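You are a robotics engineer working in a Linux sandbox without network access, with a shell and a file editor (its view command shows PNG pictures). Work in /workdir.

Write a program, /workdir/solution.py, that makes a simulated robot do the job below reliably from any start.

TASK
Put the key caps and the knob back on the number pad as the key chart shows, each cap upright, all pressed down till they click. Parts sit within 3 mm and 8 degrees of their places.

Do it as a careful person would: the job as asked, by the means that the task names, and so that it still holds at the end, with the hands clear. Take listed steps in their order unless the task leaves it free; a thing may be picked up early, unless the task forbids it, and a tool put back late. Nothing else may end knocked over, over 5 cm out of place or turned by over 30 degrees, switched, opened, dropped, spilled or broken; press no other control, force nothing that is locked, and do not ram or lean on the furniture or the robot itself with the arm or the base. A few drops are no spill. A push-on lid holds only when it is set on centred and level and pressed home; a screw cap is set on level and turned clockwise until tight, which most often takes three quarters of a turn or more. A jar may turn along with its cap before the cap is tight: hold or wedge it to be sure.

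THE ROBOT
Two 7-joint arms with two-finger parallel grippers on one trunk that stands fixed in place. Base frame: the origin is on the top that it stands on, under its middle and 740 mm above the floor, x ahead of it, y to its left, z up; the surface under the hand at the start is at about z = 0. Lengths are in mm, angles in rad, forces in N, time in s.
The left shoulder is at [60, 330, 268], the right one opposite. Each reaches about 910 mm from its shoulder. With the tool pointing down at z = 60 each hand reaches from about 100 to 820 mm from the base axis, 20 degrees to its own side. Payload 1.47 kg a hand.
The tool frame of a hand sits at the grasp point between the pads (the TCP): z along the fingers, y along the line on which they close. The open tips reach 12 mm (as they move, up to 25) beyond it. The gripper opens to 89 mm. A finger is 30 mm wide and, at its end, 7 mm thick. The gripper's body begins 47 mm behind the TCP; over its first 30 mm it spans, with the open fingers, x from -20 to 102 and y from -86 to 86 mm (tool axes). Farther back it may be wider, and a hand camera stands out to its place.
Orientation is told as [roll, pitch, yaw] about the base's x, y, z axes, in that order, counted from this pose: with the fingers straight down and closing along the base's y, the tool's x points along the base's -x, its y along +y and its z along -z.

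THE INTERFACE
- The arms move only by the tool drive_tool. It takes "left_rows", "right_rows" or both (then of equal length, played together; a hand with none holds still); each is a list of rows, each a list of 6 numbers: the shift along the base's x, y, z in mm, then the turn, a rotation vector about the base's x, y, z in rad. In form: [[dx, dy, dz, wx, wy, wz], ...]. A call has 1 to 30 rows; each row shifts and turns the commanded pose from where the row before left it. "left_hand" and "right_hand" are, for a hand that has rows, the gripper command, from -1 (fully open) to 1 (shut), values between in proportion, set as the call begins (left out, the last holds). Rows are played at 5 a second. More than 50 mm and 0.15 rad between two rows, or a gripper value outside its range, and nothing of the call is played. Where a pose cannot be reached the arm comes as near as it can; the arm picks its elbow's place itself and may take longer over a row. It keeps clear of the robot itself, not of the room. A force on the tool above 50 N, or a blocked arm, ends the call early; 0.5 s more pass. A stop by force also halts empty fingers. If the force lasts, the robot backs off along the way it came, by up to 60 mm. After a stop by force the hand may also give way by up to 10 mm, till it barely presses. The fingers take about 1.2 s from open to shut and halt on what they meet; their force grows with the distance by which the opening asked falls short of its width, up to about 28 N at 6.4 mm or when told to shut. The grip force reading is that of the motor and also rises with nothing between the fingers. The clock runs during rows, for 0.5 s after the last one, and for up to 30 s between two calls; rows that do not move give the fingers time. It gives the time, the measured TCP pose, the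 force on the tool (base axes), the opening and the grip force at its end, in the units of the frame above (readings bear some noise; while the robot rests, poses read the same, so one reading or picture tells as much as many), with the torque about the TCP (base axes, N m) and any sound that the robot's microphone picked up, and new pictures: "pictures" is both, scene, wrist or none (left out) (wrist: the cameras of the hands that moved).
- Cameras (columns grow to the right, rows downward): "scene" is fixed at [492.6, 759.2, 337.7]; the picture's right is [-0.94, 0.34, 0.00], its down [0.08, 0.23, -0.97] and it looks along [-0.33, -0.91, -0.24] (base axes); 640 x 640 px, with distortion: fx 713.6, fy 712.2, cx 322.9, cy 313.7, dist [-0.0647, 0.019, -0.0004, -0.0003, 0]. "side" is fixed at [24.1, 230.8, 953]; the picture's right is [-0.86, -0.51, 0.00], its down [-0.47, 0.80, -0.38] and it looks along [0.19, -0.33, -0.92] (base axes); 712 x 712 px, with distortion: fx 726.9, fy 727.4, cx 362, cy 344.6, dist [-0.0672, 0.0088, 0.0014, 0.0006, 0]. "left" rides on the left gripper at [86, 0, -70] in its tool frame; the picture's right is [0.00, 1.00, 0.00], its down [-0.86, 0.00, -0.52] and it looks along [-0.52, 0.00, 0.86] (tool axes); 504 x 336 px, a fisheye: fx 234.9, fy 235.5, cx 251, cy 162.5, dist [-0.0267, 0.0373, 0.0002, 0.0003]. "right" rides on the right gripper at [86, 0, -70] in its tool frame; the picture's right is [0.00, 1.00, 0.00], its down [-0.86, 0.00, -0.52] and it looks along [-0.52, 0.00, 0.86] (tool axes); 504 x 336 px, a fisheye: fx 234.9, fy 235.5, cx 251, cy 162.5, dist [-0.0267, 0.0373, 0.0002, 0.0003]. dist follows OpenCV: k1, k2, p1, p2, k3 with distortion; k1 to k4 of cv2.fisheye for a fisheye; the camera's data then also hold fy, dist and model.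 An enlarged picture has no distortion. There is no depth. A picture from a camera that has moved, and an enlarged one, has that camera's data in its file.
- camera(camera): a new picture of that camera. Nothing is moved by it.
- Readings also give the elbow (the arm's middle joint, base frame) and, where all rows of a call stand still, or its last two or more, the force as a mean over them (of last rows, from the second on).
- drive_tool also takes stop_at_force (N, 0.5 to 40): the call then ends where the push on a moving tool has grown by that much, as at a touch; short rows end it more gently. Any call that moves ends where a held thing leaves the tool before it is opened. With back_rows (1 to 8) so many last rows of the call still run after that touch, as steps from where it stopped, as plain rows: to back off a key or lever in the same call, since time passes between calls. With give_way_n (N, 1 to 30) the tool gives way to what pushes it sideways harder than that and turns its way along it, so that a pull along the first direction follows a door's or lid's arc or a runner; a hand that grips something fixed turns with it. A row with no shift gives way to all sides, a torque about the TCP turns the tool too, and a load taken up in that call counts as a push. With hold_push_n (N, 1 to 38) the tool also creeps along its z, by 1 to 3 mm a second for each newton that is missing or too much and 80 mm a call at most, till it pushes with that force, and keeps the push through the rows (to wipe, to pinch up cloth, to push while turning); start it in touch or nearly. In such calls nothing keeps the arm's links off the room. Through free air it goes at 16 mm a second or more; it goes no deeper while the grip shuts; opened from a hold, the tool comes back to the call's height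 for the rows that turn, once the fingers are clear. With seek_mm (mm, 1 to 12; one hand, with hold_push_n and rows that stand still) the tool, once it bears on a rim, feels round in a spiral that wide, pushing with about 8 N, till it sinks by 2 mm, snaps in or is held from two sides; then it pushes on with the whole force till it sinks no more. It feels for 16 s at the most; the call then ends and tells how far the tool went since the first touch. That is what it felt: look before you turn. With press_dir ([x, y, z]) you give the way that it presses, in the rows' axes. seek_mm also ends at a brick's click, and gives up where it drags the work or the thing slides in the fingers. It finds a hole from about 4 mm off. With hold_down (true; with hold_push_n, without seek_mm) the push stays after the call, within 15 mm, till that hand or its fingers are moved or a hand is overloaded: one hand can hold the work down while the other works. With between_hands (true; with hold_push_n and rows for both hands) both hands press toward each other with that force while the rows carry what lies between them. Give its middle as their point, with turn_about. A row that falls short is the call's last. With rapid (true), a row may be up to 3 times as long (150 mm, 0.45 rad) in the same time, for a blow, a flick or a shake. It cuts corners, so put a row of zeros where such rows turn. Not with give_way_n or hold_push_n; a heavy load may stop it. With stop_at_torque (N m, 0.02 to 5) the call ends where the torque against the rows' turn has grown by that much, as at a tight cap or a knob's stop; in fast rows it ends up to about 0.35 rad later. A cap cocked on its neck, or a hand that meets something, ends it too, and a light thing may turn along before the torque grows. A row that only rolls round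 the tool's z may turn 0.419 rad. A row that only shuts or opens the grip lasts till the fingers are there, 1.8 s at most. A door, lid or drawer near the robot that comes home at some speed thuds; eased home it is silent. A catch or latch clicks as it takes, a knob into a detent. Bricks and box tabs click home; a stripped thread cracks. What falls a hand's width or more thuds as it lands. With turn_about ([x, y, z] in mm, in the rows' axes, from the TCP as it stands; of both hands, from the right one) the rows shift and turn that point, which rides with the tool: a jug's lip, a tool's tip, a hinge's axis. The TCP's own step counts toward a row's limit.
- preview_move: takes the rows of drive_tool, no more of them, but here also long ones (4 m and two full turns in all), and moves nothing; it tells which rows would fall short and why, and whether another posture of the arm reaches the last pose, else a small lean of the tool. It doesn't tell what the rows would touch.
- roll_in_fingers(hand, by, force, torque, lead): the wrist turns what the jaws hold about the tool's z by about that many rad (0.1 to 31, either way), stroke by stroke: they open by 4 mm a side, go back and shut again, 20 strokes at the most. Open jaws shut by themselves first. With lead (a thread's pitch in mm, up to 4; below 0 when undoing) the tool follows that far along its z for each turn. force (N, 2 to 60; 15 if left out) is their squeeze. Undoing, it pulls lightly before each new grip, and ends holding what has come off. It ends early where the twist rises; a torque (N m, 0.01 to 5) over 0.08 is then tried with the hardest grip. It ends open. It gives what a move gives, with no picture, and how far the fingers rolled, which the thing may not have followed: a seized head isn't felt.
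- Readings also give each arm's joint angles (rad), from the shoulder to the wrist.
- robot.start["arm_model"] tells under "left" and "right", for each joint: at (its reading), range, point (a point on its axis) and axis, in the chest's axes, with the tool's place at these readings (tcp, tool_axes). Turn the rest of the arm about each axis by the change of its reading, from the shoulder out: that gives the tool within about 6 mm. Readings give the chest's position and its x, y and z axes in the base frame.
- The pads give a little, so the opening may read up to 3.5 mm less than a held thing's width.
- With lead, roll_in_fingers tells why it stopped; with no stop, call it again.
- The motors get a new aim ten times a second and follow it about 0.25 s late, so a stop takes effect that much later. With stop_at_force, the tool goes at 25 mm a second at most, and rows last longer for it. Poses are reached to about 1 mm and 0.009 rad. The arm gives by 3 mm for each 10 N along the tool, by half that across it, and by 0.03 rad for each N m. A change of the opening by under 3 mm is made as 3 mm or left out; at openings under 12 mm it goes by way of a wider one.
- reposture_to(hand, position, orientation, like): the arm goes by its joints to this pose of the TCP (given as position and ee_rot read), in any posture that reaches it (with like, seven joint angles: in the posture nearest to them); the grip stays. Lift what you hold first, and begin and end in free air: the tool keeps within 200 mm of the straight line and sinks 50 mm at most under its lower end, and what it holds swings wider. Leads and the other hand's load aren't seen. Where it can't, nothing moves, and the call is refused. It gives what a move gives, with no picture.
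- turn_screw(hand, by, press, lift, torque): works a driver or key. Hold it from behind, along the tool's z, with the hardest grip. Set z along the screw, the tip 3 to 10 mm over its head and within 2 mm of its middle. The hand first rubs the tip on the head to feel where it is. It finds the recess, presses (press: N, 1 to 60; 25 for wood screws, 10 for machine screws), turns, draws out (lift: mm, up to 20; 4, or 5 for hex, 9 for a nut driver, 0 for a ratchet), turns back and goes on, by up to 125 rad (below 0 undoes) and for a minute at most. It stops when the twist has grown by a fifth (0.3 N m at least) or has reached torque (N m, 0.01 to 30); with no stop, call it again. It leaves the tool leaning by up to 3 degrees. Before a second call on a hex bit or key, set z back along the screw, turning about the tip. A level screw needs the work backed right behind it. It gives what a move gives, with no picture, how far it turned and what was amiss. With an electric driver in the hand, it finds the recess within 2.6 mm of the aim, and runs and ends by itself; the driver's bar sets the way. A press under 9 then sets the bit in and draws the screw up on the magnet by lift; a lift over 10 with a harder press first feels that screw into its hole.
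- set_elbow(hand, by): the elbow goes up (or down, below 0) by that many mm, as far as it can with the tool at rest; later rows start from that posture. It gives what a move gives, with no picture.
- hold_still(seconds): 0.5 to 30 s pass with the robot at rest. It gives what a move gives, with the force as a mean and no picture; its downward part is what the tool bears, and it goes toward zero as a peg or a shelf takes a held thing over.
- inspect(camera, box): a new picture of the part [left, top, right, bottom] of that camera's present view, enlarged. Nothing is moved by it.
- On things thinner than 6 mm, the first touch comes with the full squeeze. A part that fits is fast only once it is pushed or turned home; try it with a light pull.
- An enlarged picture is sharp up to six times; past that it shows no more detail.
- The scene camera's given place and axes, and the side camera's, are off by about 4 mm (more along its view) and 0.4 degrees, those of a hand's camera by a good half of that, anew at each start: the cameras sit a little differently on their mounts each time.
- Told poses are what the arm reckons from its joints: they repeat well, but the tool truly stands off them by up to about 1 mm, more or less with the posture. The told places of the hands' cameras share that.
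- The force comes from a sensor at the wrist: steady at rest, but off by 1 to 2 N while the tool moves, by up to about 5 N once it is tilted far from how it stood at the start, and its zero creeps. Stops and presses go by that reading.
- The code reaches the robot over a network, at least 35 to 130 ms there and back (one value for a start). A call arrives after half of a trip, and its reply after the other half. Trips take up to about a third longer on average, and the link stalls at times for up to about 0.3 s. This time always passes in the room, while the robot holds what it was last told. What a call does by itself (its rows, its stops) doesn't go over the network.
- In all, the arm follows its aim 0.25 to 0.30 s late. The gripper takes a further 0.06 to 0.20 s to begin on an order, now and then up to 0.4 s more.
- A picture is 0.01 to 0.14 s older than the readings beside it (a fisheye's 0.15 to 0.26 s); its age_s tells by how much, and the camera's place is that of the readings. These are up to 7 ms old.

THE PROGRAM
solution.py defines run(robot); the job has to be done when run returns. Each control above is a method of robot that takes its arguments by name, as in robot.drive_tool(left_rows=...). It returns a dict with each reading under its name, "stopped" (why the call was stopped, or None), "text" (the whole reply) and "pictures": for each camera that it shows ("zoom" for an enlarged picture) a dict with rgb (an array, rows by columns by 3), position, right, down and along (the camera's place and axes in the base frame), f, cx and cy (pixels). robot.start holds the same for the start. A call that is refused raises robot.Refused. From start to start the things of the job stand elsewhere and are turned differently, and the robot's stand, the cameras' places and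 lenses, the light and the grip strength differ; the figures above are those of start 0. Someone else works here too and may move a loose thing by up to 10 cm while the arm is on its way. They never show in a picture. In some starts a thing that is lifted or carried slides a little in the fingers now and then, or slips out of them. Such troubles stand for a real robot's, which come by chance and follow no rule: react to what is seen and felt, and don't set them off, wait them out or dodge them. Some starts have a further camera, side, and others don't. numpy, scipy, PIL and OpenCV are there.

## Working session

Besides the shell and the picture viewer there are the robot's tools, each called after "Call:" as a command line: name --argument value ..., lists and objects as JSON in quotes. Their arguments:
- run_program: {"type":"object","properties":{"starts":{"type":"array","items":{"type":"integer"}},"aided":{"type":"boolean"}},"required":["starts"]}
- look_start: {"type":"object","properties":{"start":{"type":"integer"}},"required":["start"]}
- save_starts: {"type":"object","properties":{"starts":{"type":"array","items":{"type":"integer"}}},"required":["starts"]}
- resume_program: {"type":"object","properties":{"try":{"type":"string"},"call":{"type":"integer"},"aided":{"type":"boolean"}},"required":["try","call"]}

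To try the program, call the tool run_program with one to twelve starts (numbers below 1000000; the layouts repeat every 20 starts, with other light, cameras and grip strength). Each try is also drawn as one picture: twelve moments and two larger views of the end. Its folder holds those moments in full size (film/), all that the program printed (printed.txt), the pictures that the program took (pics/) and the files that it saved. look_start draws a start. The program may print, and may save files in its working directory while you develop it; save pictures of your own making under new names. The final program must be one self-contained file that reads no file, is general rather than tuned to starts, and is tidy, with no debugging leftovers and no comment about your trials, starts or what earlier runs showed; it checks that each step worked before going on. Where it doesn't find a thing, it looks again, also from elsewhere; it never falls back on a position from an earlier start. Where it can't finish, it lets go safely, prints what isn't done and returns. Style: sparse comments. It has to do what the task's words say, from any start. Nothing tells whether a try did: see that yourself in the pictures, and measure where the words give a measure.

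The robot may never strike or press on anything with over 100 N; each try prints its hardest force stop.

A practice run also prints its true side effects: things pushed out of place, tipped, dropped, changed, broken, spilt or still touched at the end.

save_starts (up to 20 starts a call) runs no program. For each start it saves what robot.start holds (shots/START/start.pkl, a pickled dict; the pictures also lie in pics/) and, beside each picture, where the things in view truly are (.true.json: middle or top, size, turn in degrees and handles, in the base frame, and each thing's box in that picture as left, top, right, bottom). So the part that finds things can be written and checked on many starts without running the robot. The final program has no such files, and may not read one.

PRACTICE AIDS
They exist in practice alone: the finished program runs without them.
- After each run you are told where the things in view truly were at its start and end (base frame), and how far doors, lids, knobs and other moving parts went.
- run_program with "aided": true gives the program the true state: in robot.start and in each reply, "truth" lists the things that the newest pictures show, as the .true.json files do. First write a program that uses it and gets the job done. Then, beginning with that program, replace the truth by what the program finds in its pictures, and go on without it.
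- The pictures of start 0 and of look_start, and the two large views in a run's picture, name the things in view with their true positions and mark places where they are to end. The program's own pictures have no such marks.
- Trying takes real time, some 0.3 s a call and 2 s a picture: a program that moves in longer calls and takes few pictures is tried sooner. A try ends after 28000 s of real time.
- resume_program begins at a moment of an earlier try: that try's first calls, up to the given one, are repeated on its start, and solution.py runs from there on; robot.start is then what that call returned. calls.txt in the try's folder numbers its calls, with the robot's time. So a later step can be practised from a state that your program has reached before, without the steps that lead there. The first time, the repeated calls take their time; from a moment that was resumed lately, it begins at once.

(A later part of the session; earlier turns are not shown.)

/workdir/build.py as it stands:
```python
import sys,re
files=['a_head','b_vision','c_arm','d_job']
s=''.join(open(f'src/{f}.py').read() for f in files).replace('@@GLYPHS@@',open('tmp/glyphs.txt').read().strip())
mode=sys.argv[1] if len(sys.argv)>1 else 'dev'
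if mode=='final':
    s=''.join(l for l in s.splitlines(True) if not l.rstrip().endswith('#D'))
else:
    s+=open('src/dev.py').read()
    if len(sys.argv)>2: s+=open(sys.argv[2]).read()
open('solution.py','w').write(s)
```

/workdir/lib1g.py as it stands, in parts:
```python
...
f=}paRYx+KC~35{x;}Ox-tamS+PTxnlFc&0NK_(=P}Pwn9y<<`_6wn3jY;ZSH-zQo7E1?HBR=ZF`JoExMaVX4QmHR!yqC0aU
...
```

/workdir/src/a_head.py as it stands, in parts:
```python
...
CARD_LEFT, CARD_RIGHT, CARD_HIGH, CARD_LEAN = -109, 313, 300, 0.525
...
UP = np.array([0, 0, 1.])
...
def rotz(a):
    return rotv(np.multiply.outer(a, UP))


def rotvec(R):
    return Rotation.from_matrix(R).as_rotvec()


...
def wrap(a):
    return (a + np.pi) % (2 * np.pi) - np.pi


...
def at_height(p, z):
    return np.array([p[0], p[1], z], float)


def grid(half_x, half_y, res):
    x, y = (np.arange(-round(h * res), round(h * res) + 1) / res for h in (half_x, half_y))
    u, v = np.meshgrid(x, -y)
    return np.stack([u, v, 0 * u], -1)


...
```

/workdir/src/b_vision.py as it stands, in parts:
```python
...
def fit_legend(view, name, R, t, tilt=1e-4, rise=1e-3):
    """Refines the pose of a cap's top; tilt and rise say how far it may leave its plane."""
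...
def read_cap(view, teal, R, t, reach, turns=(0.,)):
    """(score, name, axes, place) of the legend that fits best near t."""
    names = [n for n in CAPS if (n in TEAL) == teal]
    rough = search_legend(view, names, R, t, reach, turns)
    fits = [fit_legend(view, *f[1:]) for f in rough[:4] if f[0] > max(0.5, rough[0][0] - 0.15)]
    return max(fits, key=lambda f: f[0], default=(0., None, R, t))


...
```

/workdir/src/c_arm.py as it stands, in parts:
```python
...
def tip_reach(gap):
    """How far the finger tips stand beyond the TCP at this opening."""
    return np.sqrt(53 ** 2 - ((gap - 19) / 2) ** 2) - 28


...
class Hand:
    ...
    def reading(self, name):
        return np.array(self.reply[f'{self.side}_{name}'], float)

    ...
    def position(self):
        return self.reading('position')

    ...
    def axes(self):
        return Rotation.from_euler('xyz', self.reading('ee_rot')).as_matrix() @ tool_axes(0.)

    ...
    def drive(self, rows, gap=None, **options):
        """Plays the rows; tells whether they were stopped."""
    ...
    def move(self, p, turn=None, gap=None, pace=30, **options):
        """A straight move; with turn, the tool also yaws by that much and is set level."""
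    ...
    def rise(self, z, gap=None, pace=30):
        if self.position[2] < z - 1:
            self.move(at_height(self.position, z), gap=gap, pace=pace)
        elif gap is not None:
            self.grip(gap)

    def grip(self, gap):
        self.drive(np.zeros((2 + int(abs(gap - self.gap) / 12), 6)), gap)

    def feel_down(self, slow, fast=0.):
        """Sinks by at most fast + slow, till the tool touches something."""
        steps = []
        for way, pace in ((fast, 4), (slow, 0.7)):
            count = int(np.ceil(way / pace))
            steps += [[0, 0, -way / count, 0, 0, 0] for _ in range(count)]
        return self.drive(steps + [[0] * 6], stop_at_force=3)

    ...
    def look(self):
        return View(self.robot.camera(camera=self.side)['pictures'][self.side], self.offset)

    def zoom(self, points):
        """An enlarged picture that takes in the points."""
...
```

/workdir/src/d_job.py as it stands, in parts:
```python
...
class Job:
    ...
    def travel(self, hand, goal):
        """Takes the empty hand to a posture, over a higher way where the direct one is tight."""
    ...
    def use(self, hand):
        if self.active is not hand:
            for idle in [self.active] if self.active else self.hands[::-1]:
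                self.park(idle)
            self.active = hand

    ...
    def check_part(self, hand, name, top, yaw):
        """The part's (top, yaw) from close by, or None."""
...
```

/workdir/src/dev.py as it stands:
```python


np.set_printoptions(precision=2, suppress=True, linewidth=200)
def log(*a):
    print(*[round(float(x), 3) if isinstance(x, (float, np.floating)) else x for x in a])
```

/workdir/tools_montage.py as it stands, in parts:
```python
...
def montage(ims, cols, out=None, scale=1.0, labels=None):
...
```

```bash
cd /workdir && cat src/d_job.py
```

```text
# ---------------------------------------------------------------- the job

LOOK_Z, CARRY_Z, HIGH_Z, SURVEY_Z = 110, 80, 330, 400
ROOM_LOW, ROOM_HIGH = np.array([-350, -490]), np.array([700, 700])
TRUNK_POLE = np.linspace([0, 0, 110], [-110, 0, 790], 25)
MAP = grid(400, 500, 1) + [300, 0, 14]
CELL = 200


def grip_depth(name):
    """Fingers are wider than a key's place, so they hold only the top of a part."""
    return 4.5 if name == 'knob' else 2.6


def box_distance(points, middle, half):
    d = abs(points - middle) - half
    return np.linalg.norm(np.maximum(d, 0), axis=-1) + np.minimum(d.max(-1), 0)


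class Job:
    def __init__(self, robot):
        self.hands = [Hand(robot, 'left'), Hand(robot, 'right')]
        self.active = None
        self.chart = np.array([385, 0, -np.pi / 2, CARD_LEAN, 0])
        self.chart_span = -900, 900
        self.places = dict(USUAL)
        self.pad = None
        self.loose = {}
        self.unclear = []
        self.seated = set()
        self.foreign = np.zeros(MAP.shape[:2], bool)
        self.gauged = set()

    def other(self, hand):
        return self.hands[1 - self.hands.index(hand)]

    def slot(self, name, z=0.):
        return self.pad[:3] + rotz(self.pad[3]) @ self.places[name] + z * UP

    # ------------------------------------------------------------ keeping clear

    def chart_distance(self, points):
        along, behind, z = np.moveaxis((points - at_height(self.chart, 0)) @ rotz(self.chart[2]), -1, 0)
        c, s = np.cos(CARD_LEAN), np.sin(CARD_LEAN)
        return np.max([z * s - behind * c, z - CARD_HIGH * c, self.chart_span[0] - along,
                       along - self.chart_span[1]], axis=0)

    def clearance(self, hand, q):
        """For each posture, the least distance to the room, the chart and the robot itself."""
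        model, other = hand.model, self.other(hand)
        balls = model.spheres(q)
        moving, far, near = model.link > 1, model.link > 4, model.link < 3
        p = balls[:, moving]
        foot = np.maximum(np.linalg.norm(p[..., :2], axis=-1) - 50, p[..., 2] - 90)
        rest = np.r_[other.model.spheres(other.joints[None])[0], TRUNK_POLE]
        sizes = np.r_[other.model.radius, np.full(len(TRUNK_POLE), 25)]
        room = np.min([(p[..., :2] - ROOM_LOW).min(-1), (ROOM_HIGH - p[..., :2]).min(-1), self.chart_distance(p),
                       foot, box_distance(p, [-10, 0, 95], [77, 28, 13]),
                       (np.linalg.norm(p[:, :, None] - rest, axis=-1) - sizes).min(-1)], axis=0)
        own = np.linalg.norm(balls[:, far, None] - balls[:, None, near], axis=-1) - model.radius[near]
        return np.minimum((room - model.radius[moving]).min(1), (own.min(-1) - model.radius[far]).min(1))

    def strain(self, hand, q):
        """The cost of postures: small in free room and far from the joints' stops."""
        room = self.clearance(hand, q)
        beyond = np.maximum(0, np.maximum(JOINT_LOW - q, q - JOINT_HIGH)).max(1)
        return np.maximum(0, 35 - room) ** 2 / 40 + 100 * (room < 3) + 300 * beyond + 3 * abs(q[:, 2])

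    def posture(self, hand, places, axes):
        """The easiest posture for any of the poses, and its cost."""
        swivel = np.repeat([0, 0.4, -0.4, 0.8, -0.8], len(places))
        q, reached = hand.model.solve(np.tile(places, (5, 1)), np.tile(axes, (5, 1, 1)), swivel)
        cost = self.strain(hand, q) + 1000 * ~reached + 0.3 * abs(q[:, 6] - hand.joints[6])
        return q[np.argmin(cost)], cost.min()

    def travel(self, hand, goal):
        """Takes the empty hand to a posture, over a higher way where the direct one is tight."""
        def raised(q):
            p, axes = hand.model.pose(q[None])
            return self.posture(hand, at_height(p[0], max(p[0, 2], HIGH_Z))[None], axes)[0]

        def room(route):
            stops = [hand.joints] + route
            q = np.concatenate([np.linspace(a, b, 16)[1:] for a, b in zip(stops, stops[1:])])
            tips = hand.model.pose(q)[0][:, 2] - 25
            return min(self.clearance(hand, q).min(), tips.min() - 40)

        hand.rise(LOOK_Z)
        enough = min(15, self.clearance(hand, np.array([hand.joints, goal])).min() - 3)
        route = [goal]
        if room(route) < enough:
            first, last = raised(hand.joints), raised(goal)
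            routes = [route, [first, goal], [last, goal], [first, last, goal]]
            route = max(routes, key=lambda r: min(room(r), enough) - 0.1 * len(r))
            log('   route', len(route), room(route), enough)  #D
            if room(route) < min(enough, 0):
                raise Trouble('no free way for the arm')
        for q in route:
            hand.reposture(q)

    def park(self, hand):
        side = np.sign(hand.model.base[1])
        places = hand.model.base + np.array([[290, 30 * side, 530], [270, 130 * side, 530]])
        self.travel(hand, self.posture(hand, places[::-1], tool_axes(np.full(2, side * 1.9)))[0])

    def use(self, hand):
        if self.active is not hand:
            for idle in [self.active] if self.active else self.hands[::-1]:
                self.park(idle)
            self.active = hand

    def aim(self, hand, eye, pitch, yaws):
        """Brings the hand's camera to eye, with the fingers open."""
        self.use(hand)
        axes = tool_axes(np.array(yaws, float), pitch)
        q, cost = self.posture(hand, eye - axes @ CAMERA_AT, axes)
        if cost > 100:
            raise Trouble('the camera cannot get there')
        self.travel(hand, q)
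        if hand.gap < 80:
            hand.grip(89)

    # ------------------------------------------------------------ finding things

    def study_chart(self):
        for hand, y, z in ((self.hands[0], 40, 380), (self.hands[1], -20, 380), (self.hands[0], 0, 430)):
            try:
                self.aim(hand, np.array([210, y, z]), -0.5, [0.])
            except Trouble:
                continue
            score, chart = find_chart(hand.look())
            log('chart', score, chart)  #D
            if score > 0.7:
                self.chart, self.chart_span = chart, (CARD_LEFT, CARD_RIGHT)
                view = hand.zoom(diagram_points(chart, grid(46, 66, 0.5) + [0, 10, 0]))
                score, places = read_chart(view, chart)
                log('read', score, [n for n in places if (places[n] != USUAL[n]).any()])  #D
                if score > 0.6:
                    self.places = places
                    return
        raise Trouble('the key chart could not be read')

    def survey(self, hand, xs, ys):
        """Maps the square cells of the table with these middles."""
        side = np.sign(hand.model.base[1])
        for y in ys:
            try:
                self.aim(hand, np.array([np.clip(np.mean(xs), 200, 380), y, SURVEY_Z]), 0.28,
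                         [side * np.pi / 2, -side * np.pi / 2])
            except Trouble as trouble:
                log('survey', y, trouble)  #D
                continue
            for x in xs:
                points = grid(CELL / 2 + 22, CELL / 2 + 22, 1) + [x, y, 14]
                if (self.chart_distance(points[22:-22:20, 22:-22:20]) > 0).any():
                    self.note(hand.zoom(points[::61, ::61]), points, CELL / 2 + 6)

    def note(self, view, points, half):
        """Brings the map up to date within half of the points' middle."""
        middle = points.mean((0, 1))
        foreign, shown, parts = scan_table(view, points, 1)

        def inside(p):
            return np.all(abs(p - middle)[..., :2] <= half, -1)

        rows, columns = np.round((points[..., :2] - MAP[0, 0, :2]) * [1, -1]).astype(int).transpose(2, 0, 1)[::-1]
        fresh = shown & inside(points) & (rows >= 0) & (columns >= 0) & (rows < len(MAP)) & (columns < MAP.shape[1])
        self.foreign[rows[fresh], columns[fresh]] = foreign[fresh]
        self.loose = {n: v for n, v in self.loose.items() if abs(v[1] - middle)[:2].max() > half - 10}
        self.unclear = [t for t in self.unclear if not inside(t)]
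        for score, name, R, t in parts:
            if not inside(t) or self.chart_distance(t) < 8:
                continue
            if any(np.linalg.norm((t - self.slot(n))[:2]) < 12 for n in self.seated):
                continue
            if score < 0.8:
                self.unclear.append(t)
            elif name not in self.seated and score > self.loose.get(name, [0])[0] - 0.05:
                self.loose[name] = score, t, heading(R)

    def find_pad(self, hand):
        """Finds the pad's outline on the map and fits it from above."""
        mask = cv2.morphologyEx(self.foreign.astype(np.uint8), cv2.MORPH_CLOSE, np.ones((5, 5)))
        mask = cv2.morphologyEx(mask, cv2.MORPH_OPEN, cv2.getStructuringElement(cv2.MORPH_ELLIPSE, (25, 25)))
        outlines = []
        for contour in cv2.findContours(mask, cv2.RETR_EXTERNAL, cv2.CHAIN_APPROX_SIMPLE)[0]:
            (u, v), size, angle = cv2.minAreaRect(contour)
            yaw = -np.radians(angle) + (np.pi / 2 if size[0] > size[1] else 0)
            outlines.append((abs(np.sort(size) - PAD_SIZE).max(), at_height(MAP[int(v), int(u)], 0), yaw))
        for misfit, middle, yaw in sorted(outlines, key=lambda o: o[0])[:2]:
            if misfit > 30:
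                break
            view = self.overlook(hand, middle)
            fits = []
            for a in (yaw, yaw + np.pi):
                pad = np.r_[middle - rotz(a) @ PAD_MIDDLE, wrap(a)]
                for reach in (9, 5):
                    pad, agree = fit_pad(view, pad, self.places, self.seated, reach, np.array([3, 0.1]))
                fits.append((len(agree), pad))
            count, pad = max(fits, key=lambda f: f[0])
            log('pad', misfit, [f[0] for f in fits], pad)  #D
            if count >= 15:
                self.pad = pad - [0, 0, pad[2] - hand.table, 0]
                hand.offset = hand.offset - view.tool.T @ UP * (pad[2] - hand.table)
                return True
        return False

    def overlook(self, hand, middle):
        side = np.sign(hand.model.base[1])
        self.aim(hand, at_height(middle, 290), 0.3, side * np.array([np.pi / 2, np.pi, 0.2]))
        return hand.zoom(grid(78, 78, 1 / 78) + at_height(middle, 25))

    # ------------------------------------------------------------ planning

    def clutter(self, name):
        """Points on the table that the fingers have to miss when they take the part."""
        points = MAP[::2, ::2][self.foreign[::2, ::2]]
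        points = points[np.linalg.norm(points - self.loose[name][1], axis=1) < 90]
        outlines = []
        for n, (_, t, yaw) in self.loose.items():
            points = points[box_distance(((points - t) @ rotz(yaw))[:, :2], 0, SIZE[n][:2] / 2) > 9]
            if n != name:
                outlines.append((grid(1, 1, 3) * SIZE[n] / 2).reshape(-1, 3) @ rotz(yaw).T + t)
        return np.concatenate([points, np.full((1, 3), 1e4)] + outlines)

    def plan(self, hand, name):
        """The best (cost, posture over the part, quarter turns of the grip)."""
        model = hand.model
        _, top, yaw = self.loose[name]
        quarters = np.arange(4.) if name != 'knob' else np.arange(0, 4, 0.5)
        clutter, fit = self.clutter(name) - top, []
        for k in quarters:
            span = SIZE[name][int(k) % 2]
            local = abs(clutter @ tool_axes(yaw + (k + 1) * np.pi / 2))[:, :2]
            free = min(box_distance(local, 0, [15, span / 2 + 11]).min(), box_distance(local, 0, [9, span / 2 + 17]).min())
            fit.append(max(0, 8 - free) ** 2 / 2 + 20 * (span > 20))
        swivel = np.repeat([0, 0.5, -0.5], len(quarters))
        quarters, fit = np.tile(quarters, 3), np.tile(fit, 3)
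        first, last = yaw + (quarters + 1) * np.pi / 2, self.pad[3] + (np.floor(quarters) + 1) * np.pi / 2
        start, end = at_height(top, CARRY_Z), at_height(self.slot(name), CARRY_Z)
        twist = model.twist(start, first, end, last)
        over, reached = model.solve(np.tile(at_height(top, LOOK_Z), (len(first), 1)), tool_axes(first), swivel)
        way = [(at_height(top, z), first) for z in (65, 25, CARRY_Z)]
        way += [(start + (end - start) * s, first + twist * s) for s in np.linspace(0, 1, 13)[1:]]
        q, cost = over, self.strain(hand, over)
        for p, a in way + [(at_height(end, 56), last)]:
            q = model.step(model.step(q, p, tool_axes(a)), p, tool_axes(a))
            reached &= np.linalg.norm(model.pose(q)[0] - p, axis=1) < 3
            cost = np.maximum(cost, self.strain(hand, q))
        camera = top + tool_axes(first) @ CAMERA_AT
        cost += fit + 0.5 * abs(twist) + 0.03 * np.maximum(0, camera[:, 0] - 400) + 1000 * ~reached
        cost += 0.05 * max(0, np.linalg.norm(top - model.base) - 600)
        best = np.argmin(cost)
        return cost[best], over[best], quarters[best]

    # ------------------------------------------------------------ one part

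    def check_part(self, hand, name, top, yaw):
        """The part's (top, yaw) from close by, or None."""
        view = hand.zoom(grid(26, 26, 1 / 26) + top)
        top = at_height(top, hand.table + SIZE[name][2])
        if name == 'knob':
            top = find_knob(view, top, 12)
            return None if top is None else (top, yaw)
        score, seen, R, top = read_cap(view, name in TEAL, rotz(yaw), top, 9, np.radians([-10, 0, 10]))
        log('  look', name, seen, score, top, np.degrees(heading(R)))  #D
        return (top, heading(R)) if seen == name and score > 0.88 else None

    def pick(self, hand, name, posture, quarters):
        """Takes the part by its top; gives its (axes, top) in tool axes."""
        span, height = SIZE[name][int(quarters) % 2], SIZE[name][2]
        hand.rise(LOOK_Z, gap=span + 9)
        self.travel(hand, posture)
        score, top, yaw = self.loose[name]
        seen = self.check_part(hand, name, top, yaw)
        if seen is None:
            raise Trouble('it is not where it was seen')
        top, yaw = seen
        self.loose[name] = score, top, yaw
        hand.move(at_height(top, 55), wrap(yaw + (quarters + 1) * np.pi / 2 - hand.yaw))
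        hand.move(at_height(top, 46))
        if not hand.feel_down(6, hand.tips - hand.table - 3) or abs(hand.tips - hand.table) > 2.5:
            raise Trouble('the fingers did not get down beside it')
        table = hand.tips
        hand.touches.append(table)
        z = table + height - grip_depth(name) + tip_reach(span - 3)
        for _ in range(3):
            hand.move(at_height(top, z + 3))
            hand.move(at_height(top, z))
            if abs(hand.position[2] - z) < 0.45:
                break
        hand.grip(0)
        log('  table', table, 'z err', hand.position[2] - z, 'gap', hand.gap, 'xy', hand.position[:2] - top[:2])  #D
        if not span - 5.5 < hand.gap < span + 0.5:
            raise Trouble('the grip missed')
        held = hand.axes.T @ rotz(yaw), hand.axes.T @ (at_height(top, table + height) - hand.position)
        del self.loose[name]
        self.foreign[np.linalg.norm(MAP - top, axis=-1) < SIZE[name].max() / 2 + 10] = False
        return held

    def check_grip(self, hand, name, view, held):
        """The held part's (axes, top) in tool axes, as the camera shows it."""
        R, top = hand.axes @ held[0], hand.position + hand.axes @ held[1]
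        if name == 'knob':
            return held
        score, seen, R, top = read_cap(view, name in TEAL, R, top, 5, np.radians([-8, 0, 8]))
        free = fit_legend(view, name, R, top, 0.2, 3)  #D
        log('  held', seen, score, hand.axes.T @ (top - hand.position), 'was', held[1], 'free', free[0], hand.axes.T @ (free[3] - hand.position), np.degrees(rotvec(R.T @ free[2])))  #D
        if seen != name or score < 0.85:
            raise Trouble('it does not sit right in the fingers')
        return hand.axes.T @ R, hand.axes.T @ (top - hand.position)

    def check_pad(self, hand, name, view):
        pad = self.pad + [0, 0, hand.table - self.pad[2], 0]
        pad, agree = fit_pad(view, pad, self.places, self.seated, 7, np.array([1, 0.01]))
        log('  pad', pad - self.pad, np.degrees(pad[3]), len(agree), name in agree)  #D
        if len(agree) < 2:
            raise Trouble('the pad is not where it was seen')
        self.pad = pad
        hand.offset[2] += 0.3 * (pad[2] - hand.table)

    def carry(self, hand, name, quarters, held):
        hand.move(at_height(hand.position, CARRY_Z), pace=15)
        yaw = self.pad[3] + (int(quarters) + 1) * np.pi / 2
        end = at_height(self.slot(name) - tool_axes(yaw) @ held[1], CARRY_Z)
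        hand.move(end, hand.model.twist(hand.position, hand.yaw, end, yaw), pace=25)

    def set_on(self, hand, name, held):
        """Lowers the part till its stem is in it."""
        def bottom():
            return hand.position + hand.axes @ (held[1] + held[0] @ -UP * SIZE[name][2])

        over, home = (32, 22.5) if name == 'knob' else (24.5, max(20.6, SEAT_Z + 25 - held[1][2] + 0.5))
        for offset in ((0, 0), (1.2, 0), (-1.2, 0), (0, 1.2), (0, -1.2), (2.3, 0), (-2.3, 0)):
            aim = self.slot(name) + hand.axes @ np.r_[offset, 0]
            turn = 0 if name == 'knob' else wrap(self.pad[3] - heading(hand.axes @ held[0]))
            if bottom()[2] < over + 3:
                hand.rise(hand.position[2] + over + 6 - bottom()[2])
            hand.move(hand.position + aim + (over + 5) * UP - bottom(), turn, stop_at_force=8)
            hand.move(hand.position + aim + over * UP - bottom(), stop_at_force=8)
            miss = bottom() - self.slot(name)  #D
            touched = hand.feel_down(over - SEAT_Z + 1)
            log('  set', offset, miss, touched, bottom() - self.slot(name), 'home', home, hand.reading('force'))  #D
            if touched and bottom()[2] - self.pad[2] < home:
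                return
        raise Trouble('it does not go onto its stem')

    def stands(self, hand, name):
        top = self.slot(name, SEAT_Z + SIZE[name][2] + 1)
        view = hand.zoom(grid(20, 20, 1 / 20) + top)
        if name == 'knob':
            seen = find_knob(view, top, 4)
            log('  stands', None if seen is None else seen - top)  #D
            return seen is not None
        score, seen, R, t = read_cap(view, name in TEAL, rotz(self.pad[3]), top, 4)
        log('  stands', seen, score, t - top, np.degrees(wrap(heading(R) - self.pad[3])))  #D
        return seen == name and score > 0.85 and np.linalg.norm(t - top) < 3

    def press(self, hand, name):
        """Presses the part with the shut fingers, harder step by step, till it clicks."""
        top = self.slot(name, SEAT_Z + SIZE[name][2])
        hand.grip(0)
        hand.move(top + (tip_reach(0) + 4.5) * UP)
        hand.feel_down(6)
        height = hand.tips - top[2]
        for _ in range(16):
            force = hand.reading('force')
            if hand.clicked or force[2] > 40 or not -1.5 < hand.tips - top[2] < 3.5:
                break
            hand.drive([[force[0] / 10, force[1] / 10, -1.6, 0, 0, 0], [0] * 6])
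        log('  press', height, hand.tips - top[2], hand.reading('force'), hand.clicked)  #D
        return hand.clicked

    def fit_part(self, hand, name, posture, quarters):
        self.use(hand)
        held = self.pick(hand, name, posture, quarters)
        hand.clicked = False
        self.carry(hand, name, quarters, held)
        view = hand.zoom(grid(42, 42, 1 / 42) + self.slot(name, 25))
        self.check_pad(hand, name, view)
        held = self.check_grip(hand, name, view, held)
        hand.offset[1] -= 0.5 * held[1][1] * (name != 'knob')
        self.set_on(hand, name, held)
        hand.grip(hand.gap + 6)
        hand.move(hand.position + 14 * UP)
        if not self.stands(hand, name):
            raise Trouble('it does not stand on its stem')
        if not self.press(hand, name):
            raise Trouble('it does not click')
        self.seated.add(name)

    def gauge(self, hand):
        """Sets the camera's height right by the pad."""
        if hand not in self.gauged and self.find_pad(hand):
            self.gauged.add(hand)

    def work(self):
        left = self.hands[0]
        self.study_chart()
        self.survey(left, (110, 310, 510), (300, 100, -100, -300))
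        log('found', len(self.loose), 'missing', [n for n in USUAL if n not in self.loose], self.unclear)  #D
        for n, v in self.loose.items():  #D
            log('   ', n, v[0], v[1], np.degrees(v[2]))  #D
        self.gauge(left)
        for hand, limit in ((left, 12), (self.hands[1], 12), (self.hands[1], 99), (left, 99)):
            for name in sorted(self.loose, key=lambda n: (n == 'knob', CAPS.index(n) if n in CAPS else 0)):
                if name == 'knob' and len(self.loose) > 1:
                    continue
                self.use(hand)
                cost, posture, quarters = self.plan(hand, name)
                log('==', name, hand.side, cost, quarters, posture, hand.reply['clock'])  #D
                if cost < limit:
                    self.gauge(hand)
                    try:
                        self.fit_part(hand, name, posture, quarters)
                    except Trouble as trouble:
                        log('TROUBLE', name, trouble)  #D
                        hand.look()
                        hand.rise(LOOK_Z, gap=28)
                        return
        self.overlook(self.active, self.pad)


def run(robot):
    job = Job(robot)
    try:
        job.work()
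    except Trouble as trouble:
        print('Stopped:', trouble)
    print('Not done:', [n for n in USUAL if n not in job.seated])
```

View /workdir/start0/pics/000_side.png

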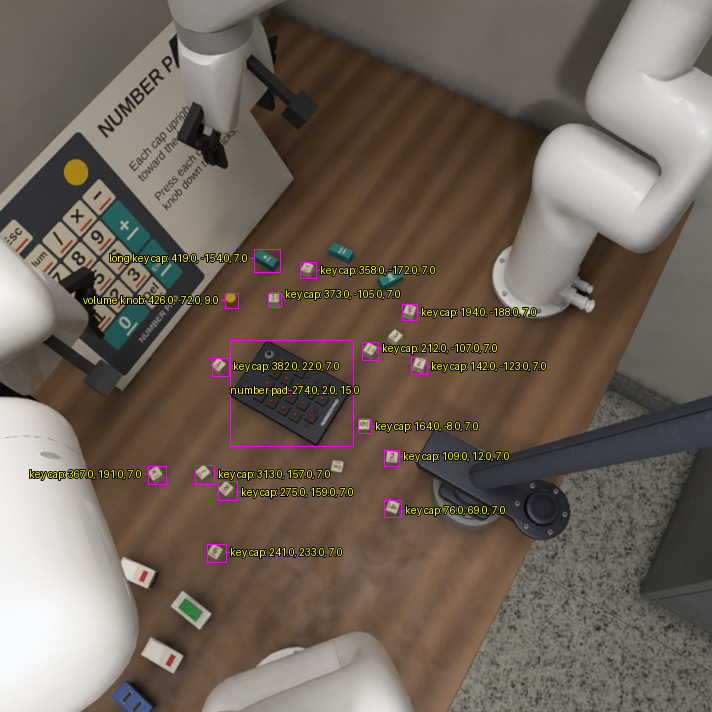

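Call:
run_program --starts '[0]'

```text
start 0: the program ran to its end; ended at 118 s after 88 calls; force stops 0; side effects: none; picture: runs/011_start0/film.png
truly, at the start (base frame, mm): number pad middle [274.0, 2.0, 15.0], turned -90.0 degrees; volume knob middle [426.0, -72.0, 9.0], turned 124.0 degrees; key cap middle [373.0, -105.0, 7.0], turned -57.0 degrees; key cap middle [212.0, -107.0, 7.0], turned -91.0 degrees; key cap middle [313.0, 157.0, 7.0], turned 164.0 degrees; key cap middle [367.0, 191.0, 7.0], turned -114.0 degrees; key cap middle [358.0, -172.0, 7.0], turned -174.0 degrees; key cap middle [142.0, -123.0, 7.0], turned 11.0 degrees; key cap middle [275.0, 159.0, 7.0], turned 172.0 degrees; key cap middle [164.0, -8.0, 7.0], turned -62.0 degrees; long key cap middle [419.0, -154.0, 7.0], turned -93.0 degrees; key cap middle [76.0, 69.0, 7.0], turned 100.0 degrees; key cap middle [194.0, -188.0, 7.0], turned 11.0 degrees; key cap middle [241.0, 233.0, 7.0], turned -177.0 degrees; key cap middle [382.0, 22.0, 7.0], turned 172.0 degrees; key cap middle [109.0, 12.0, 7.0], turned -156.0 degrees
truly, at the end (base frame, mm): number pad middle [274.0, 2.0, 15.0], turned -90.0 degrees; volume knob middle [426.0, -72.0, 9.0], turned 124.0 degrees; key cap middle [328.0, 31.0, 25.0], turned -90.0 degrees; key cap middle [306.0, 31.0, 25.0], turned -89.0 degrees; key cap middle [315.0, 164.0, 7.0], turned 163.0 degrees; key cap middle [367.0, 191.0, 7.0], turned -114.0 degrees; key cap middle [358.0, -172.0, 7.0], turned -174.0 degrees; key cap middle [142.0, -123.0, 7.0], turned 11.0 degrees; key cap middle [275.0, 159.0, 7.0], turned 172.0 degrees; key cap middle [164.0, -8.0, 7.0], turned -62.0 degrees; long key cap middle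 [419.0, -154.0, 7.0], turned -93.0 degrees; key cap middle [76.0, 69.0, 7.0], turned 100.0 degrees; key cap middle [194.0, -188.0, 7.0], turned 11.0 degrees; key cap middle [241.0, 233.0, 7.0], turned -177.0 degrees; key cap middle [382.0, 22.0, 7.0], turned 172.0 degrees; key cap middle [109.0, 12.0, 7.0], turned -156.0 degrees
ose now lies on the row's line, as far along as the tool go"] [ 373.6 -106.7   25.4]
  table 0.533 z err 0.105 gap 14.4 xy [ 0.27 -0.04]
  pad [-2.52  0.03  0.45  0.  ] -89.345 7 True
  held Esc 0.946 [ 0.46 -0.78 22.46] was [ 0.32  0.14 22.47] free 0.947 [ 0.95 -0.77 21.93] [-0.05 -0.51 -0.41]
    ["stopped in row 11 (left hand): the force on the tool changed by as much as was asked; the commanded pose now lies on the row's line, as far along as the tool go"] [328.4  31.5  56.1]
  set (0, 0) [ 0.71  0.41 24.29] True [ 0.21  0.21 19.19] home 21.136 [ 0.1 -0.3  0.8]
  stands Esc 0.988 [ 0.07  0.91 -0.  ] -0.212
    ["stopped in row 8 (left hand): the force on the tool changed by as much as was asked; the commanded pose now lies on the row's line, as far along as the tool got"] [327.3  30.6  57.7]
    ['heard: snap'] [327.3  30.   56.5]
  press 1.007 -0.193 [-3.   1.8 11.5] True
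== Num left 0.484 1.0 [ 1.23  0.15  0.    2.23  0.    0.77 -0.36] 67.9
  look Num Num 0.991 [ 213.4  -108.06   14.53] -91.243
    ["stopped in row 10 (left hand): the force on the tool changed by as much as was asked; the commanded pose now lies on the row's line, as far along as the tool go"] [ 213.6 -108.2   25.3]
  table 0.444 z err -0.206 gap 14.4 xy [0.3  0.26]
  pad [ 1.79 -0.48 -0.56  0.  ] -89.338 10 True
  held Num 0.934 [ 0.16 -0.86 22.16] was [ 0.22  0.4  22.16] free 0.934 [ 1.14 -0.87 21.12] [ 1.29 -0.88 -0.3 ]
    ["stopped in row 11 (left hand): the force on the tool changed by as much as was asked; the commanded pose now lies on the row's line, as far along as the tool go"] [306.5  29.6  56. ]
  set (0, 0) [ 0.58  0.13 25.25] True [ 0.18 -0.27 19.95] home 21.439 [-0.3 -0.3  0.5]
  stands Num 0.983 [-0.15  0.89  0.  ] 0.082
    ["stopped in row 9 (left hand): the force on the tool changed by as much as was asked; the commanded pose now lies on the row's line, as far along as the tool got"] [307.2  29.   57.7]
    ['heard: snap'] [307.2  28.9  56.5]
  press 1.567 0.367 [-3.4  2.7 12.4] True
== / left 2.788 3.0 [ 1.07 -0.4  -0.5   2.76 -0.28  0.75  0.53] 102.7
  look / / 0.997 [315.32 156.73  14.49] 164.066
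    ["stopped in row 12 (left hand): the force on the tool changed by as much as was asked; the commanded pose now lies on the row's line, as far along as the tool go"] [315.2 156.5  25.4]
  table 0.544 z err 1.294 gap 0.0 xy [ 0.18 -0.23]
TROUBLE / the grip missed
Not done: ['/', 'x', '-', '7', '8', '9', '4', '5', '6', '1', '2', '3', 'Del', '+', 'Enter', '0', 'knob']
```

```bash
cd /workdir && cut -c1-220 runs/011_start0/printed.txt | head -50; cat runs/011_start0/calls.txt | cut -c1-200; ls runs/011_start0/pics
```

```text
chart 0.929 [474.02  10.09  -1.6    0.5    3.74]
read 0.968 []
found 19 missing [] [array([289.48, 369.56,  14.  ]), array([222.28, 295.03,  14.  ]), array([218.5 , 303.56,  14.  ]), array([ 7.56, 16.25, 14.  ])]
    6 0.989 [242.28 230.69  14.  ] -176.749
    4 0.981 [75.51 65.29 14.  ] 100.72
    Del 0.97 [165.74  56.57  14.  ] 20.753
    2 0.983 [109.32   8.13  14.  ] -156.135
    x 0.99 [369.14 190.48  14.  ] -113.565
    8 0.992 [275.77 158.42  14.  ] 172.146
    / 0.991 [314.98 156.18  14.  ] 164.322
    1 0.993 [385.09  20.01  14.  ] 171.995
    9 0.983 [164.12  -8.54  14.  ] -62.073
    Num 0.988 [ 213.5  -108.56   14.  ] -91.146
    7 0.987 [ 143.01 -125.31   14.  ] 11.45
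    3 0.988 [ 192.83 -143.72   14.  ] 169.66
    5 0.989 [ 195.3  -190.54   14.  ] 11.846
    Esc 0.99 [ 375.85 -106.3    14.  ] -56.819
    - 0.993 [ 360.5  -173.25   14.  ] -173.447
    knob 1.0 [428.26 -72.52  18.  ] 0.0
    + 0.924 [ 422.61 -155.57   14.  ] -92.286
    0 0.982 [ 245.   -221.34   14.  ] -120.729
    Enter 0.927 [ 331.3  -222.43   14.  ] -88.064
pad 1.882 [18, 10] [269.78   0.96   1.94  -1.56]
== Esc left 0.395 0.0 [ 0.94  0.36  0.    1.92  0.    0.85 -1.62] 29.7
  look Esc Esc 0.993 [ 373.83 -105.96   14.  ] -56.773
    ["stopped in row 11 (left hand): the force on the tool changed by as much as was asked; the commanded pose now lies on the row's line, as far along as the tool go"] [ 373.6 -106.7   25.4]
  table 0.533 z err 0.105 gap 14.4 xy [ 0.27 -0.04]
  pad [-2.52  0.03  0.45  0.  ] -89.345 7 True
  held Esc 0.946 [ 0.46 -0.78 22.46] was [ 0.32  0.14 22.47] free 0.947 [ 0.95 -0.77 21.93] [-0.05 -0.51 -0.41]
    ["stopped in row 11 (left hand): the force on the tool changed by as much as was asked; the commanded pose now lies on the row's line, as far along as the tool go"] [328.4  31.5  56.1]
  set (0, 0) [ 0.71  0.41 24.29] True [ 0.21  0.21 19.19] home 21.136 [ 0.1 -0.3  0.8]
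  stands Esc 0.988 [ 0.07  0.91 -0.  ] -0.212
    ["stopped in row 8 (left hand): the force on the tool changed by as much as was asked; the commanded pose now lies on the row's line, as far along as the tool got"] [327.3  30.6  57.7]
    ['heard: snap'] [327.3  30.   56.5]
  press 1.007 -0.193 [-3.   1.8 11.5] True
== Num left 0.484 1.0 [ 1.23  0.15  0.    2.23  0.    0.77 -0.36] 67.9
  look Num Num 0.991 [ 213.4  -108.06   14.53] -91.243
    ["stopped in row 10 (left hand): the force on the tool changed by as much as was asked; the commanded pose now lies on the row's line, as far along as the tool go"] [ 213.6 -108.2   25.3]
  table 0.444 z err -0.206 gap 14.4 xy [0.3  0.26]
  pad [ 1.79 -0.48 -0.56  0.  ] -89.338 10 True
  held Num 0.934 [ 0.16 -0.86 22.16] was [ 0.22  0.4  22.16] free 0.934 [ 1.14 -0.87 21.12] [ 1.29 -0.88 -0.3 ]
    ["stopped in row 11 (left hand): the force on the tool changed by as much as was asked; the commanded pose now lies on the row's line, as far along as the tool go"] [306.5  29.6  56. ]
  set (0, 0) [ 0.58  0.13 25.25] True [ 0.18 -0.27 19.95] home 21.439 [-0.3 -0.3  0.5]
  stands Num 0.983 [-0.15  0.89  0.  ] 0.082
    ["stopped in row 9 (left hand): the force on the tool changed by as much as was asked; the commanded pose now lies on the row's line, as far along as the tool got"] [307.2  29.   57.7]
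    ['heard: snap'] [307.2  28.9  56.5]
  press 1.567 0.367 [-3.4  2.7 12.4] True
== / left 2.788 3.0 [ 1.07 -0.4  -0.5   2.76 -0.28  0.75  0.53] 102.7
  look / / 0.997 [315.32 156.73  14.49] 164.066
    ["stopped in row 12 (left hand): the force on the tool changed by as much as was asked; the commanded pose now lies on the row's line, as far along as the tool go"] [315.2 156.5  25.4]
1 2.5 s reposture_to
2 4.7 s reposture_to
3 7.2 s reposture_to
4 7.2 s camera
5 8.9 s inspect
6 11.6 s reposture_to
7 11.7 s inspect
8 12.2 s inspect
9 13.7 s inspect
10 15.4 s reposture_to
11 15.5 s inspect
12 16.7 s inspect
13 17.6 s inspect
14 20.3 s reposture_to
15 20.4 s inspect
16 22.4 s inspect
17 24.2 s inspect
18 26.4 s reposture_to
19 26.5 s inspect
20 26.8 s inspect
21 27.3 s inspect
22 29.7 s reposture_to
23 29.8 s inspect
24 33.8 s drive_tool
25 36.4 s reposture_to
26 36.5 s inspect
27 38.5 s drive_tool
28 39.5 s drive_tool
29 42.3 s drive_tool
30 43.3 s drive_tool
31 44.3 s drive_tool
32 45.3 s drive_tool
33 46.3 s drive_tool
34 48.1 s drive_tool
35 49.6 s drive_tool
36 51.6 s drive_tool
37 51.7 s inspect
38 53.1 s drive_tool
39 54.1 s drive_tool
40 56.9 s drive_tool
41 58.1 s drive_tool
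42 59.1 s drive_tool
43 59.2 s inspect
44 60.8 s drive_tool
45 61.8 s drive_tool
46 63.9 s drive_tool
47 64.9 s drive_tool
48 65.9 s drive_tool
49 66.9 s drive_tool
50 67.9 s drive_tool
51 69.1 s drive_tool
52 70.1 s drive_tool
53 73.1 s reposture_to
54 73.2 s inspect
55 74.5 s drive_tool
56 75.5 s drive_tool
57 78.2 s drive_tool
58 79.2 s drive_tool
59 80.1 s drive_tool
60 82.1 s drive_tool
61 83.6 s drive_tool
62 85.8 s drive_tool
63 85.9 s inspect
64 87.4 s drive_tool
65 88.4 s drive_tool
66 91.1 s drive_tool
67 92.7 s drive_tool
68 93.7 s drive_tool
69 93.8 s inspect
70 95.4 s drive_tool
71 96.4 s drive_tool
72 98.8 s drive_tool
73 99.8 s drive_tool
74 100.8 s drive_tool
75 101.7 s drive_tool
76 102.7 s drive_tool
77 104.0 s drive_tool
78 105.0 s drive_tool
79 107.1 s reposture_to
80 107.2 s inspect
81 108.5 s drive_tool
82 109.5 s drive_tool
83 112.4 s drive_tool
84 113.4 s drive_tool
85 114.4 s drive_tool
86 116.4 s drive_tool
87 116.5 s camera
88 117.9 s drive_tool
000_left.json
000_left.png
000_right.json
000_right.png
000_scene.json
000_scene.png
000_side.json
000_side.png
005_left.json
005_left.png
006_zoom.json
006_zoom.png
008_zoom.json
008_zoom.png
009_zoom.json
009_zoom.png
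011_zoom.json
011_zoom.png
013_zoom.json
013_zoom.png
014_zoom.json
014_zoom.png
015_zoom.json
015_zoom.png
018_zoom.json
018_zoom.png
019_zoom.json
019_zoom.png
020_zoom.json
020_zoom.png
023_zoom.json
023_zoom.png
024_zoom.json
024_zoom.png
025_zoom.json
025_zoom.png
028_zoom.json
028_zoom.png
032_zoom.json
032_zoom.png
045_zoom.json
045_zoom.png
053_zoom.json
053_zoom.png
066_zoom.json
066_zoom.png
077_zoom.json
077_zoom.png
085_zoom.json
085_zoom.png
098_zoom.json
098_zoom.png
107_left.json
107_left.png
```

View /workdir/runs/011_start0/film.png

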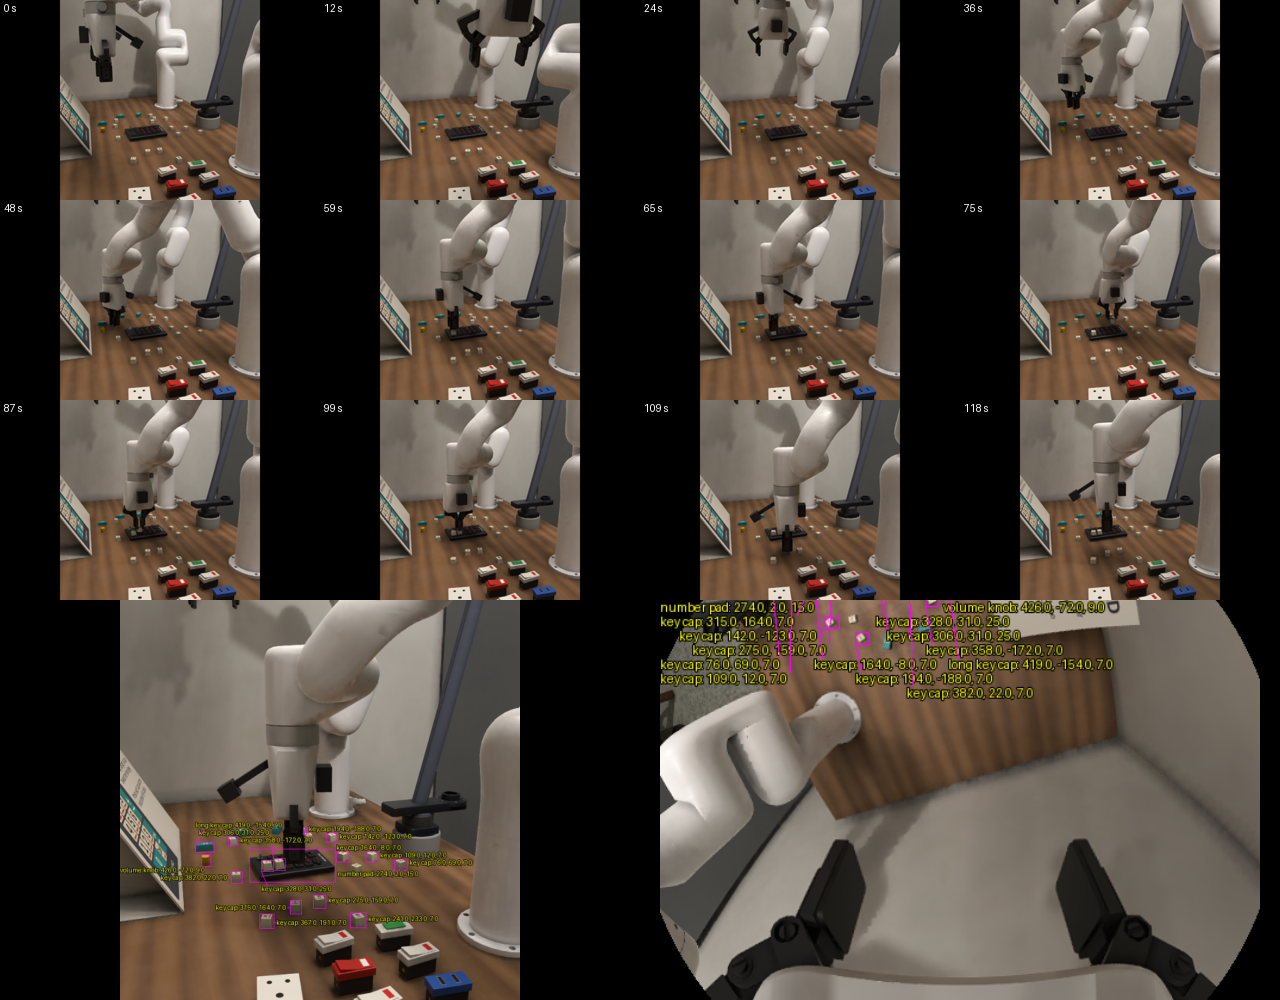

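```bash
cd /workdir && cat tools_montage.py; python3 -c "
from tools_montage import montage
import glob
fs=sorted(glob.glob('runs/011_start0/pics/*zoom.png'))
montage(fs[-9:]+['runs/011_start0/pics/107_left.png'],4,'tmp/m.png',0.7,[f[-12:] for f in fs[-9:]]+['107'])
"
```

```text
import cv2, numpy as np
def montage(ims, cols, out=None, scale=1.0, labels=None):
    ims=[cv2.resize(i,None,fx=scale,fy=scale,interpolation=cv2.INTER_AREA if scale<1 else cv2.INTER_CUBIC) if scale!=1 else i.copy() for i in ims]
    h=max(i.shape[0] for i in ims); w=max(i.shape[1] for i in ims)
    rows=(len(ims)+cols-1)//cols
    M=np.zeros((rows*h,cols*w,3),np.uint8)
    for k,i in enumerate(ims):
        if i.ndim==2: i=cv2.cvtColor(i,cv2.COLOR_GRAY2BGR)
        if labels: cv2.putText(i,str(labels[k]),(3,14),0,0.5,(0,255,255),1)
        M[(k//cols)*h:(k//cols)*h+i.shape[0],(k%cols)*w:(k%cols)*w+i.shape[1]]=i
    if out: cv2.imwrite(out,M)
    return MTraceback (most recent call last):
  File "<string>", line 5, in <module>
    montage(fs[-9:]+['runs/011_start0/pics/107_left.png'],4,'tmp/m.png',0.7,[f[-12:] for f in fs[-9:]]+['107'])
    ~~~~~~~^^^^^^^^^^^^^^^^^^^^^^^^^^^^^^^^^^^^^^^^^^^^^^^^^^^^^^^^^^^^^^^^^^^^^^^^^^^^^^^^^^^^^^^^^^^^^^^^^^^^
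  File "/workdir/tools_montage.py", line 3, in montage
    ims=[cv2.resize(i,None,fx=scale,fy=scale,interpolation=cv2.INTER_AREA if scale<1 else cv2.INTER_CUBIC) if scale!=1 else i.copy() for i in ims]
         ~~~~~~~~~~^^^^^^^^^^^^^^^^^^^^^^^^^^^^^^^^^^^^^^^^^^^^^^^^^^^^^^^^^^^^^^^^^^^^^^^^^^^^^^^^^^^^^^^
cv2.error: OpenCV(4.12.0) :-1: error: (-5:Bad argument) in function 'resize'
> Overload resolution failed:
>  - src is not a numpy array, neither a scalar
>  - Expected Ptr<cv::UMat> for argument 'src'
```

```bash
cd /workdir && cat > mont.py <<'EOF'
import sys,glob,cv2
from tools_montage import montage
# usage: mont.py cols scale files...
fs=sys.argv[3:]
montage([cv2.imread(f) for f in fs],int(sys.argv[1]),'tmp/m.png',float(sys.argv[2]),[f.split('/')[-1][:-4] for f in fs])
EOF
python3 mont.py 4 0.7 runs/011_start0/pics/{006,028,032,045,053,066,077,085,098}_zoom.png runs/011_start0/pics/107_left.png
```

```text
(no output)
```

View /workdir/tmp/m.png

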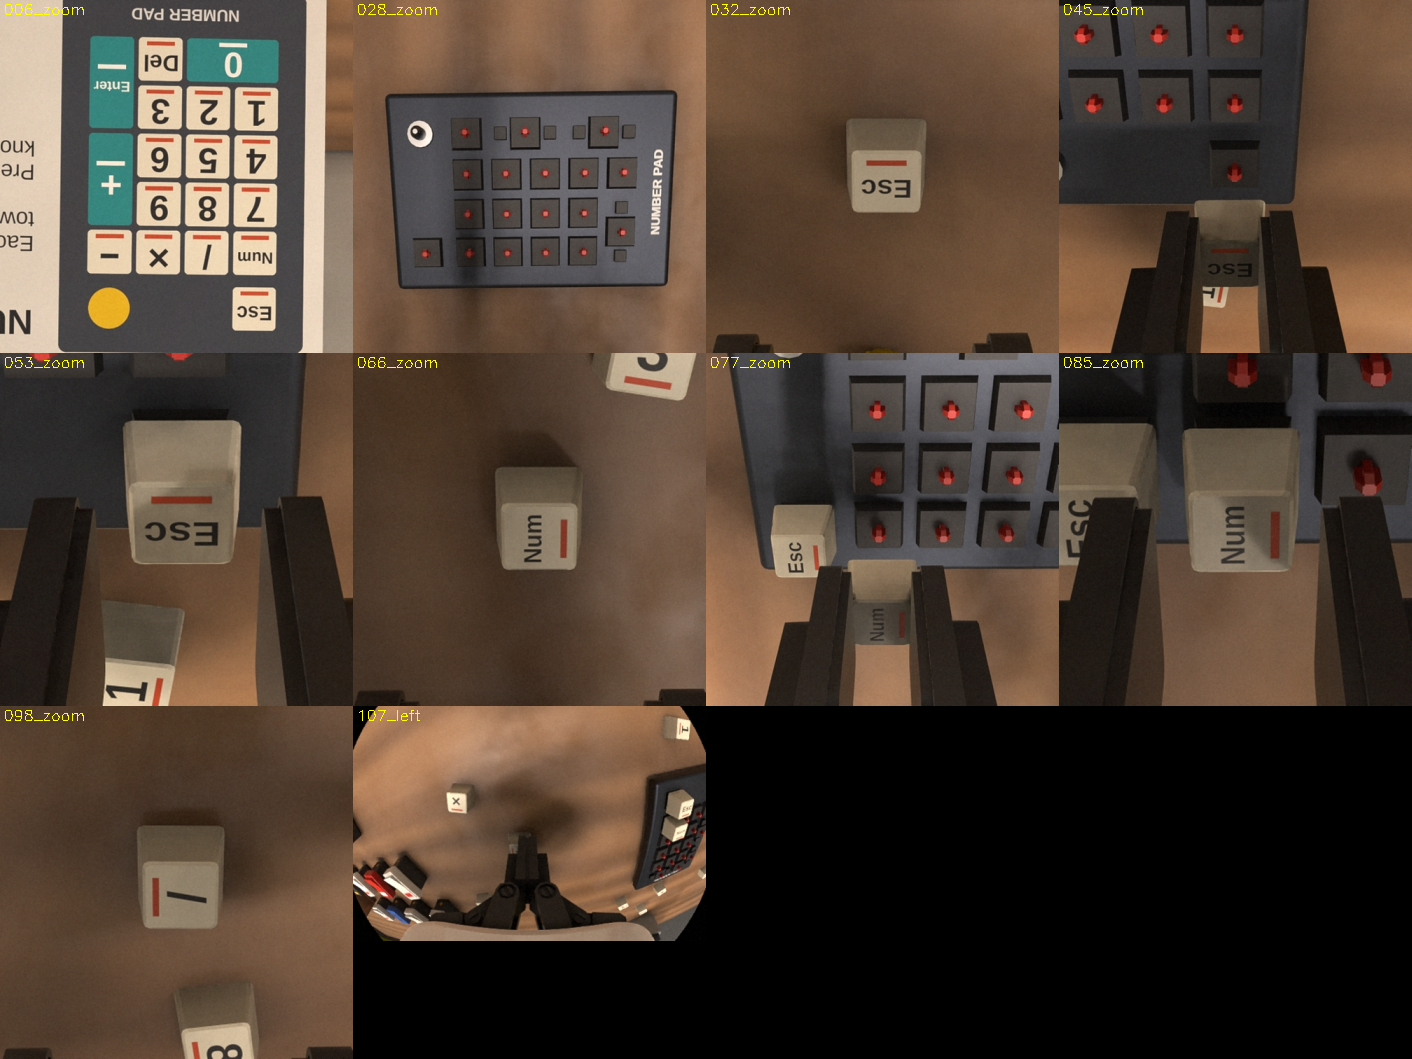

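```bash
cd /workdir && cat > exp4.py <<'EOF'

def run(robot):
    job = Job(robot)
    job.chart = np.array([474.02, 10.09, -1.6, 0.5, 3.74]); job.chart_span = (CARD_LEFT, CARD_RIGHT)
    hand = job.hands[0]
    job.use(hand)
    name, top, yaw = '/', np.array([315., 156.7, 14]), np.radians(164)
    job.travel(hand, np.array([1.07, -0.4, -0.5, 2.76, -0.28, 0.75, 0.53]))
    for depth in (3.0, 2.5, 2.0, 1.6, 1.2):
        for cmd in (13.5, 12, 0):
            hand.rise(85, gap=27)
            seen = job.check_part(hand, name, top, yaw)
            if seen is None:
                hand.look()
                return
            top, yaw = seen
            hand.move(at_height(top, 55), wrap(yaw + 4 * np.pi / 2 - hand.yaw))
            hand.move(at_height(top, 46))
            hand.feel_down(6, hand.tips - hand.table - 3)
            table = hand.tips
            z = table + 14 - depth + tip_reach(15)
            for _ in range(4):
                hand.move(at_height(top, z + 3))
                hand.move(at_height(top, z))
                if abs(hand.position[2] - z) < 0.25:
                    break
            z0 = hand.position[2]
            hand.grip(cmd)
            z1, g1, f1, ff = hand.position[2], hand.gap, hand.reading('force'), hand.reading('finger_force')
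            log('RES depth', depth - (z0 - z), 'cmd', cmd, 'dz', z1 - z0, 'gap', g1, f1, ff, 'table', table, 'rot', hand.reading('ee_rot') * 1000, hand.position - top)
            if g1 > cmd + 0.3:
                hand.move(hand.position + 4 * UP)
                hand.drive(np.zeros((5, 6)))
                g2 = hand.gap
                view = hand.zoom(grid(20, 20, 1 / 20) + top)
                s, n, R, t = read_cap(view, False, rotz(yaw), top + 4 * UP, 4)
                s, n, R, t = fit_legend(view, name, R, t, 0.2, 3)
                log('     lifted gap', g2, s, hand.axes.T @ (t - hand.position), np.degrees(rotvec(R))[:2])
                hand.move(at_height(hand.position, z0 + 0.3))
            hand.grip(27)
EOF
python3 build.py dev exp4.py
```

```text
(no output)
```

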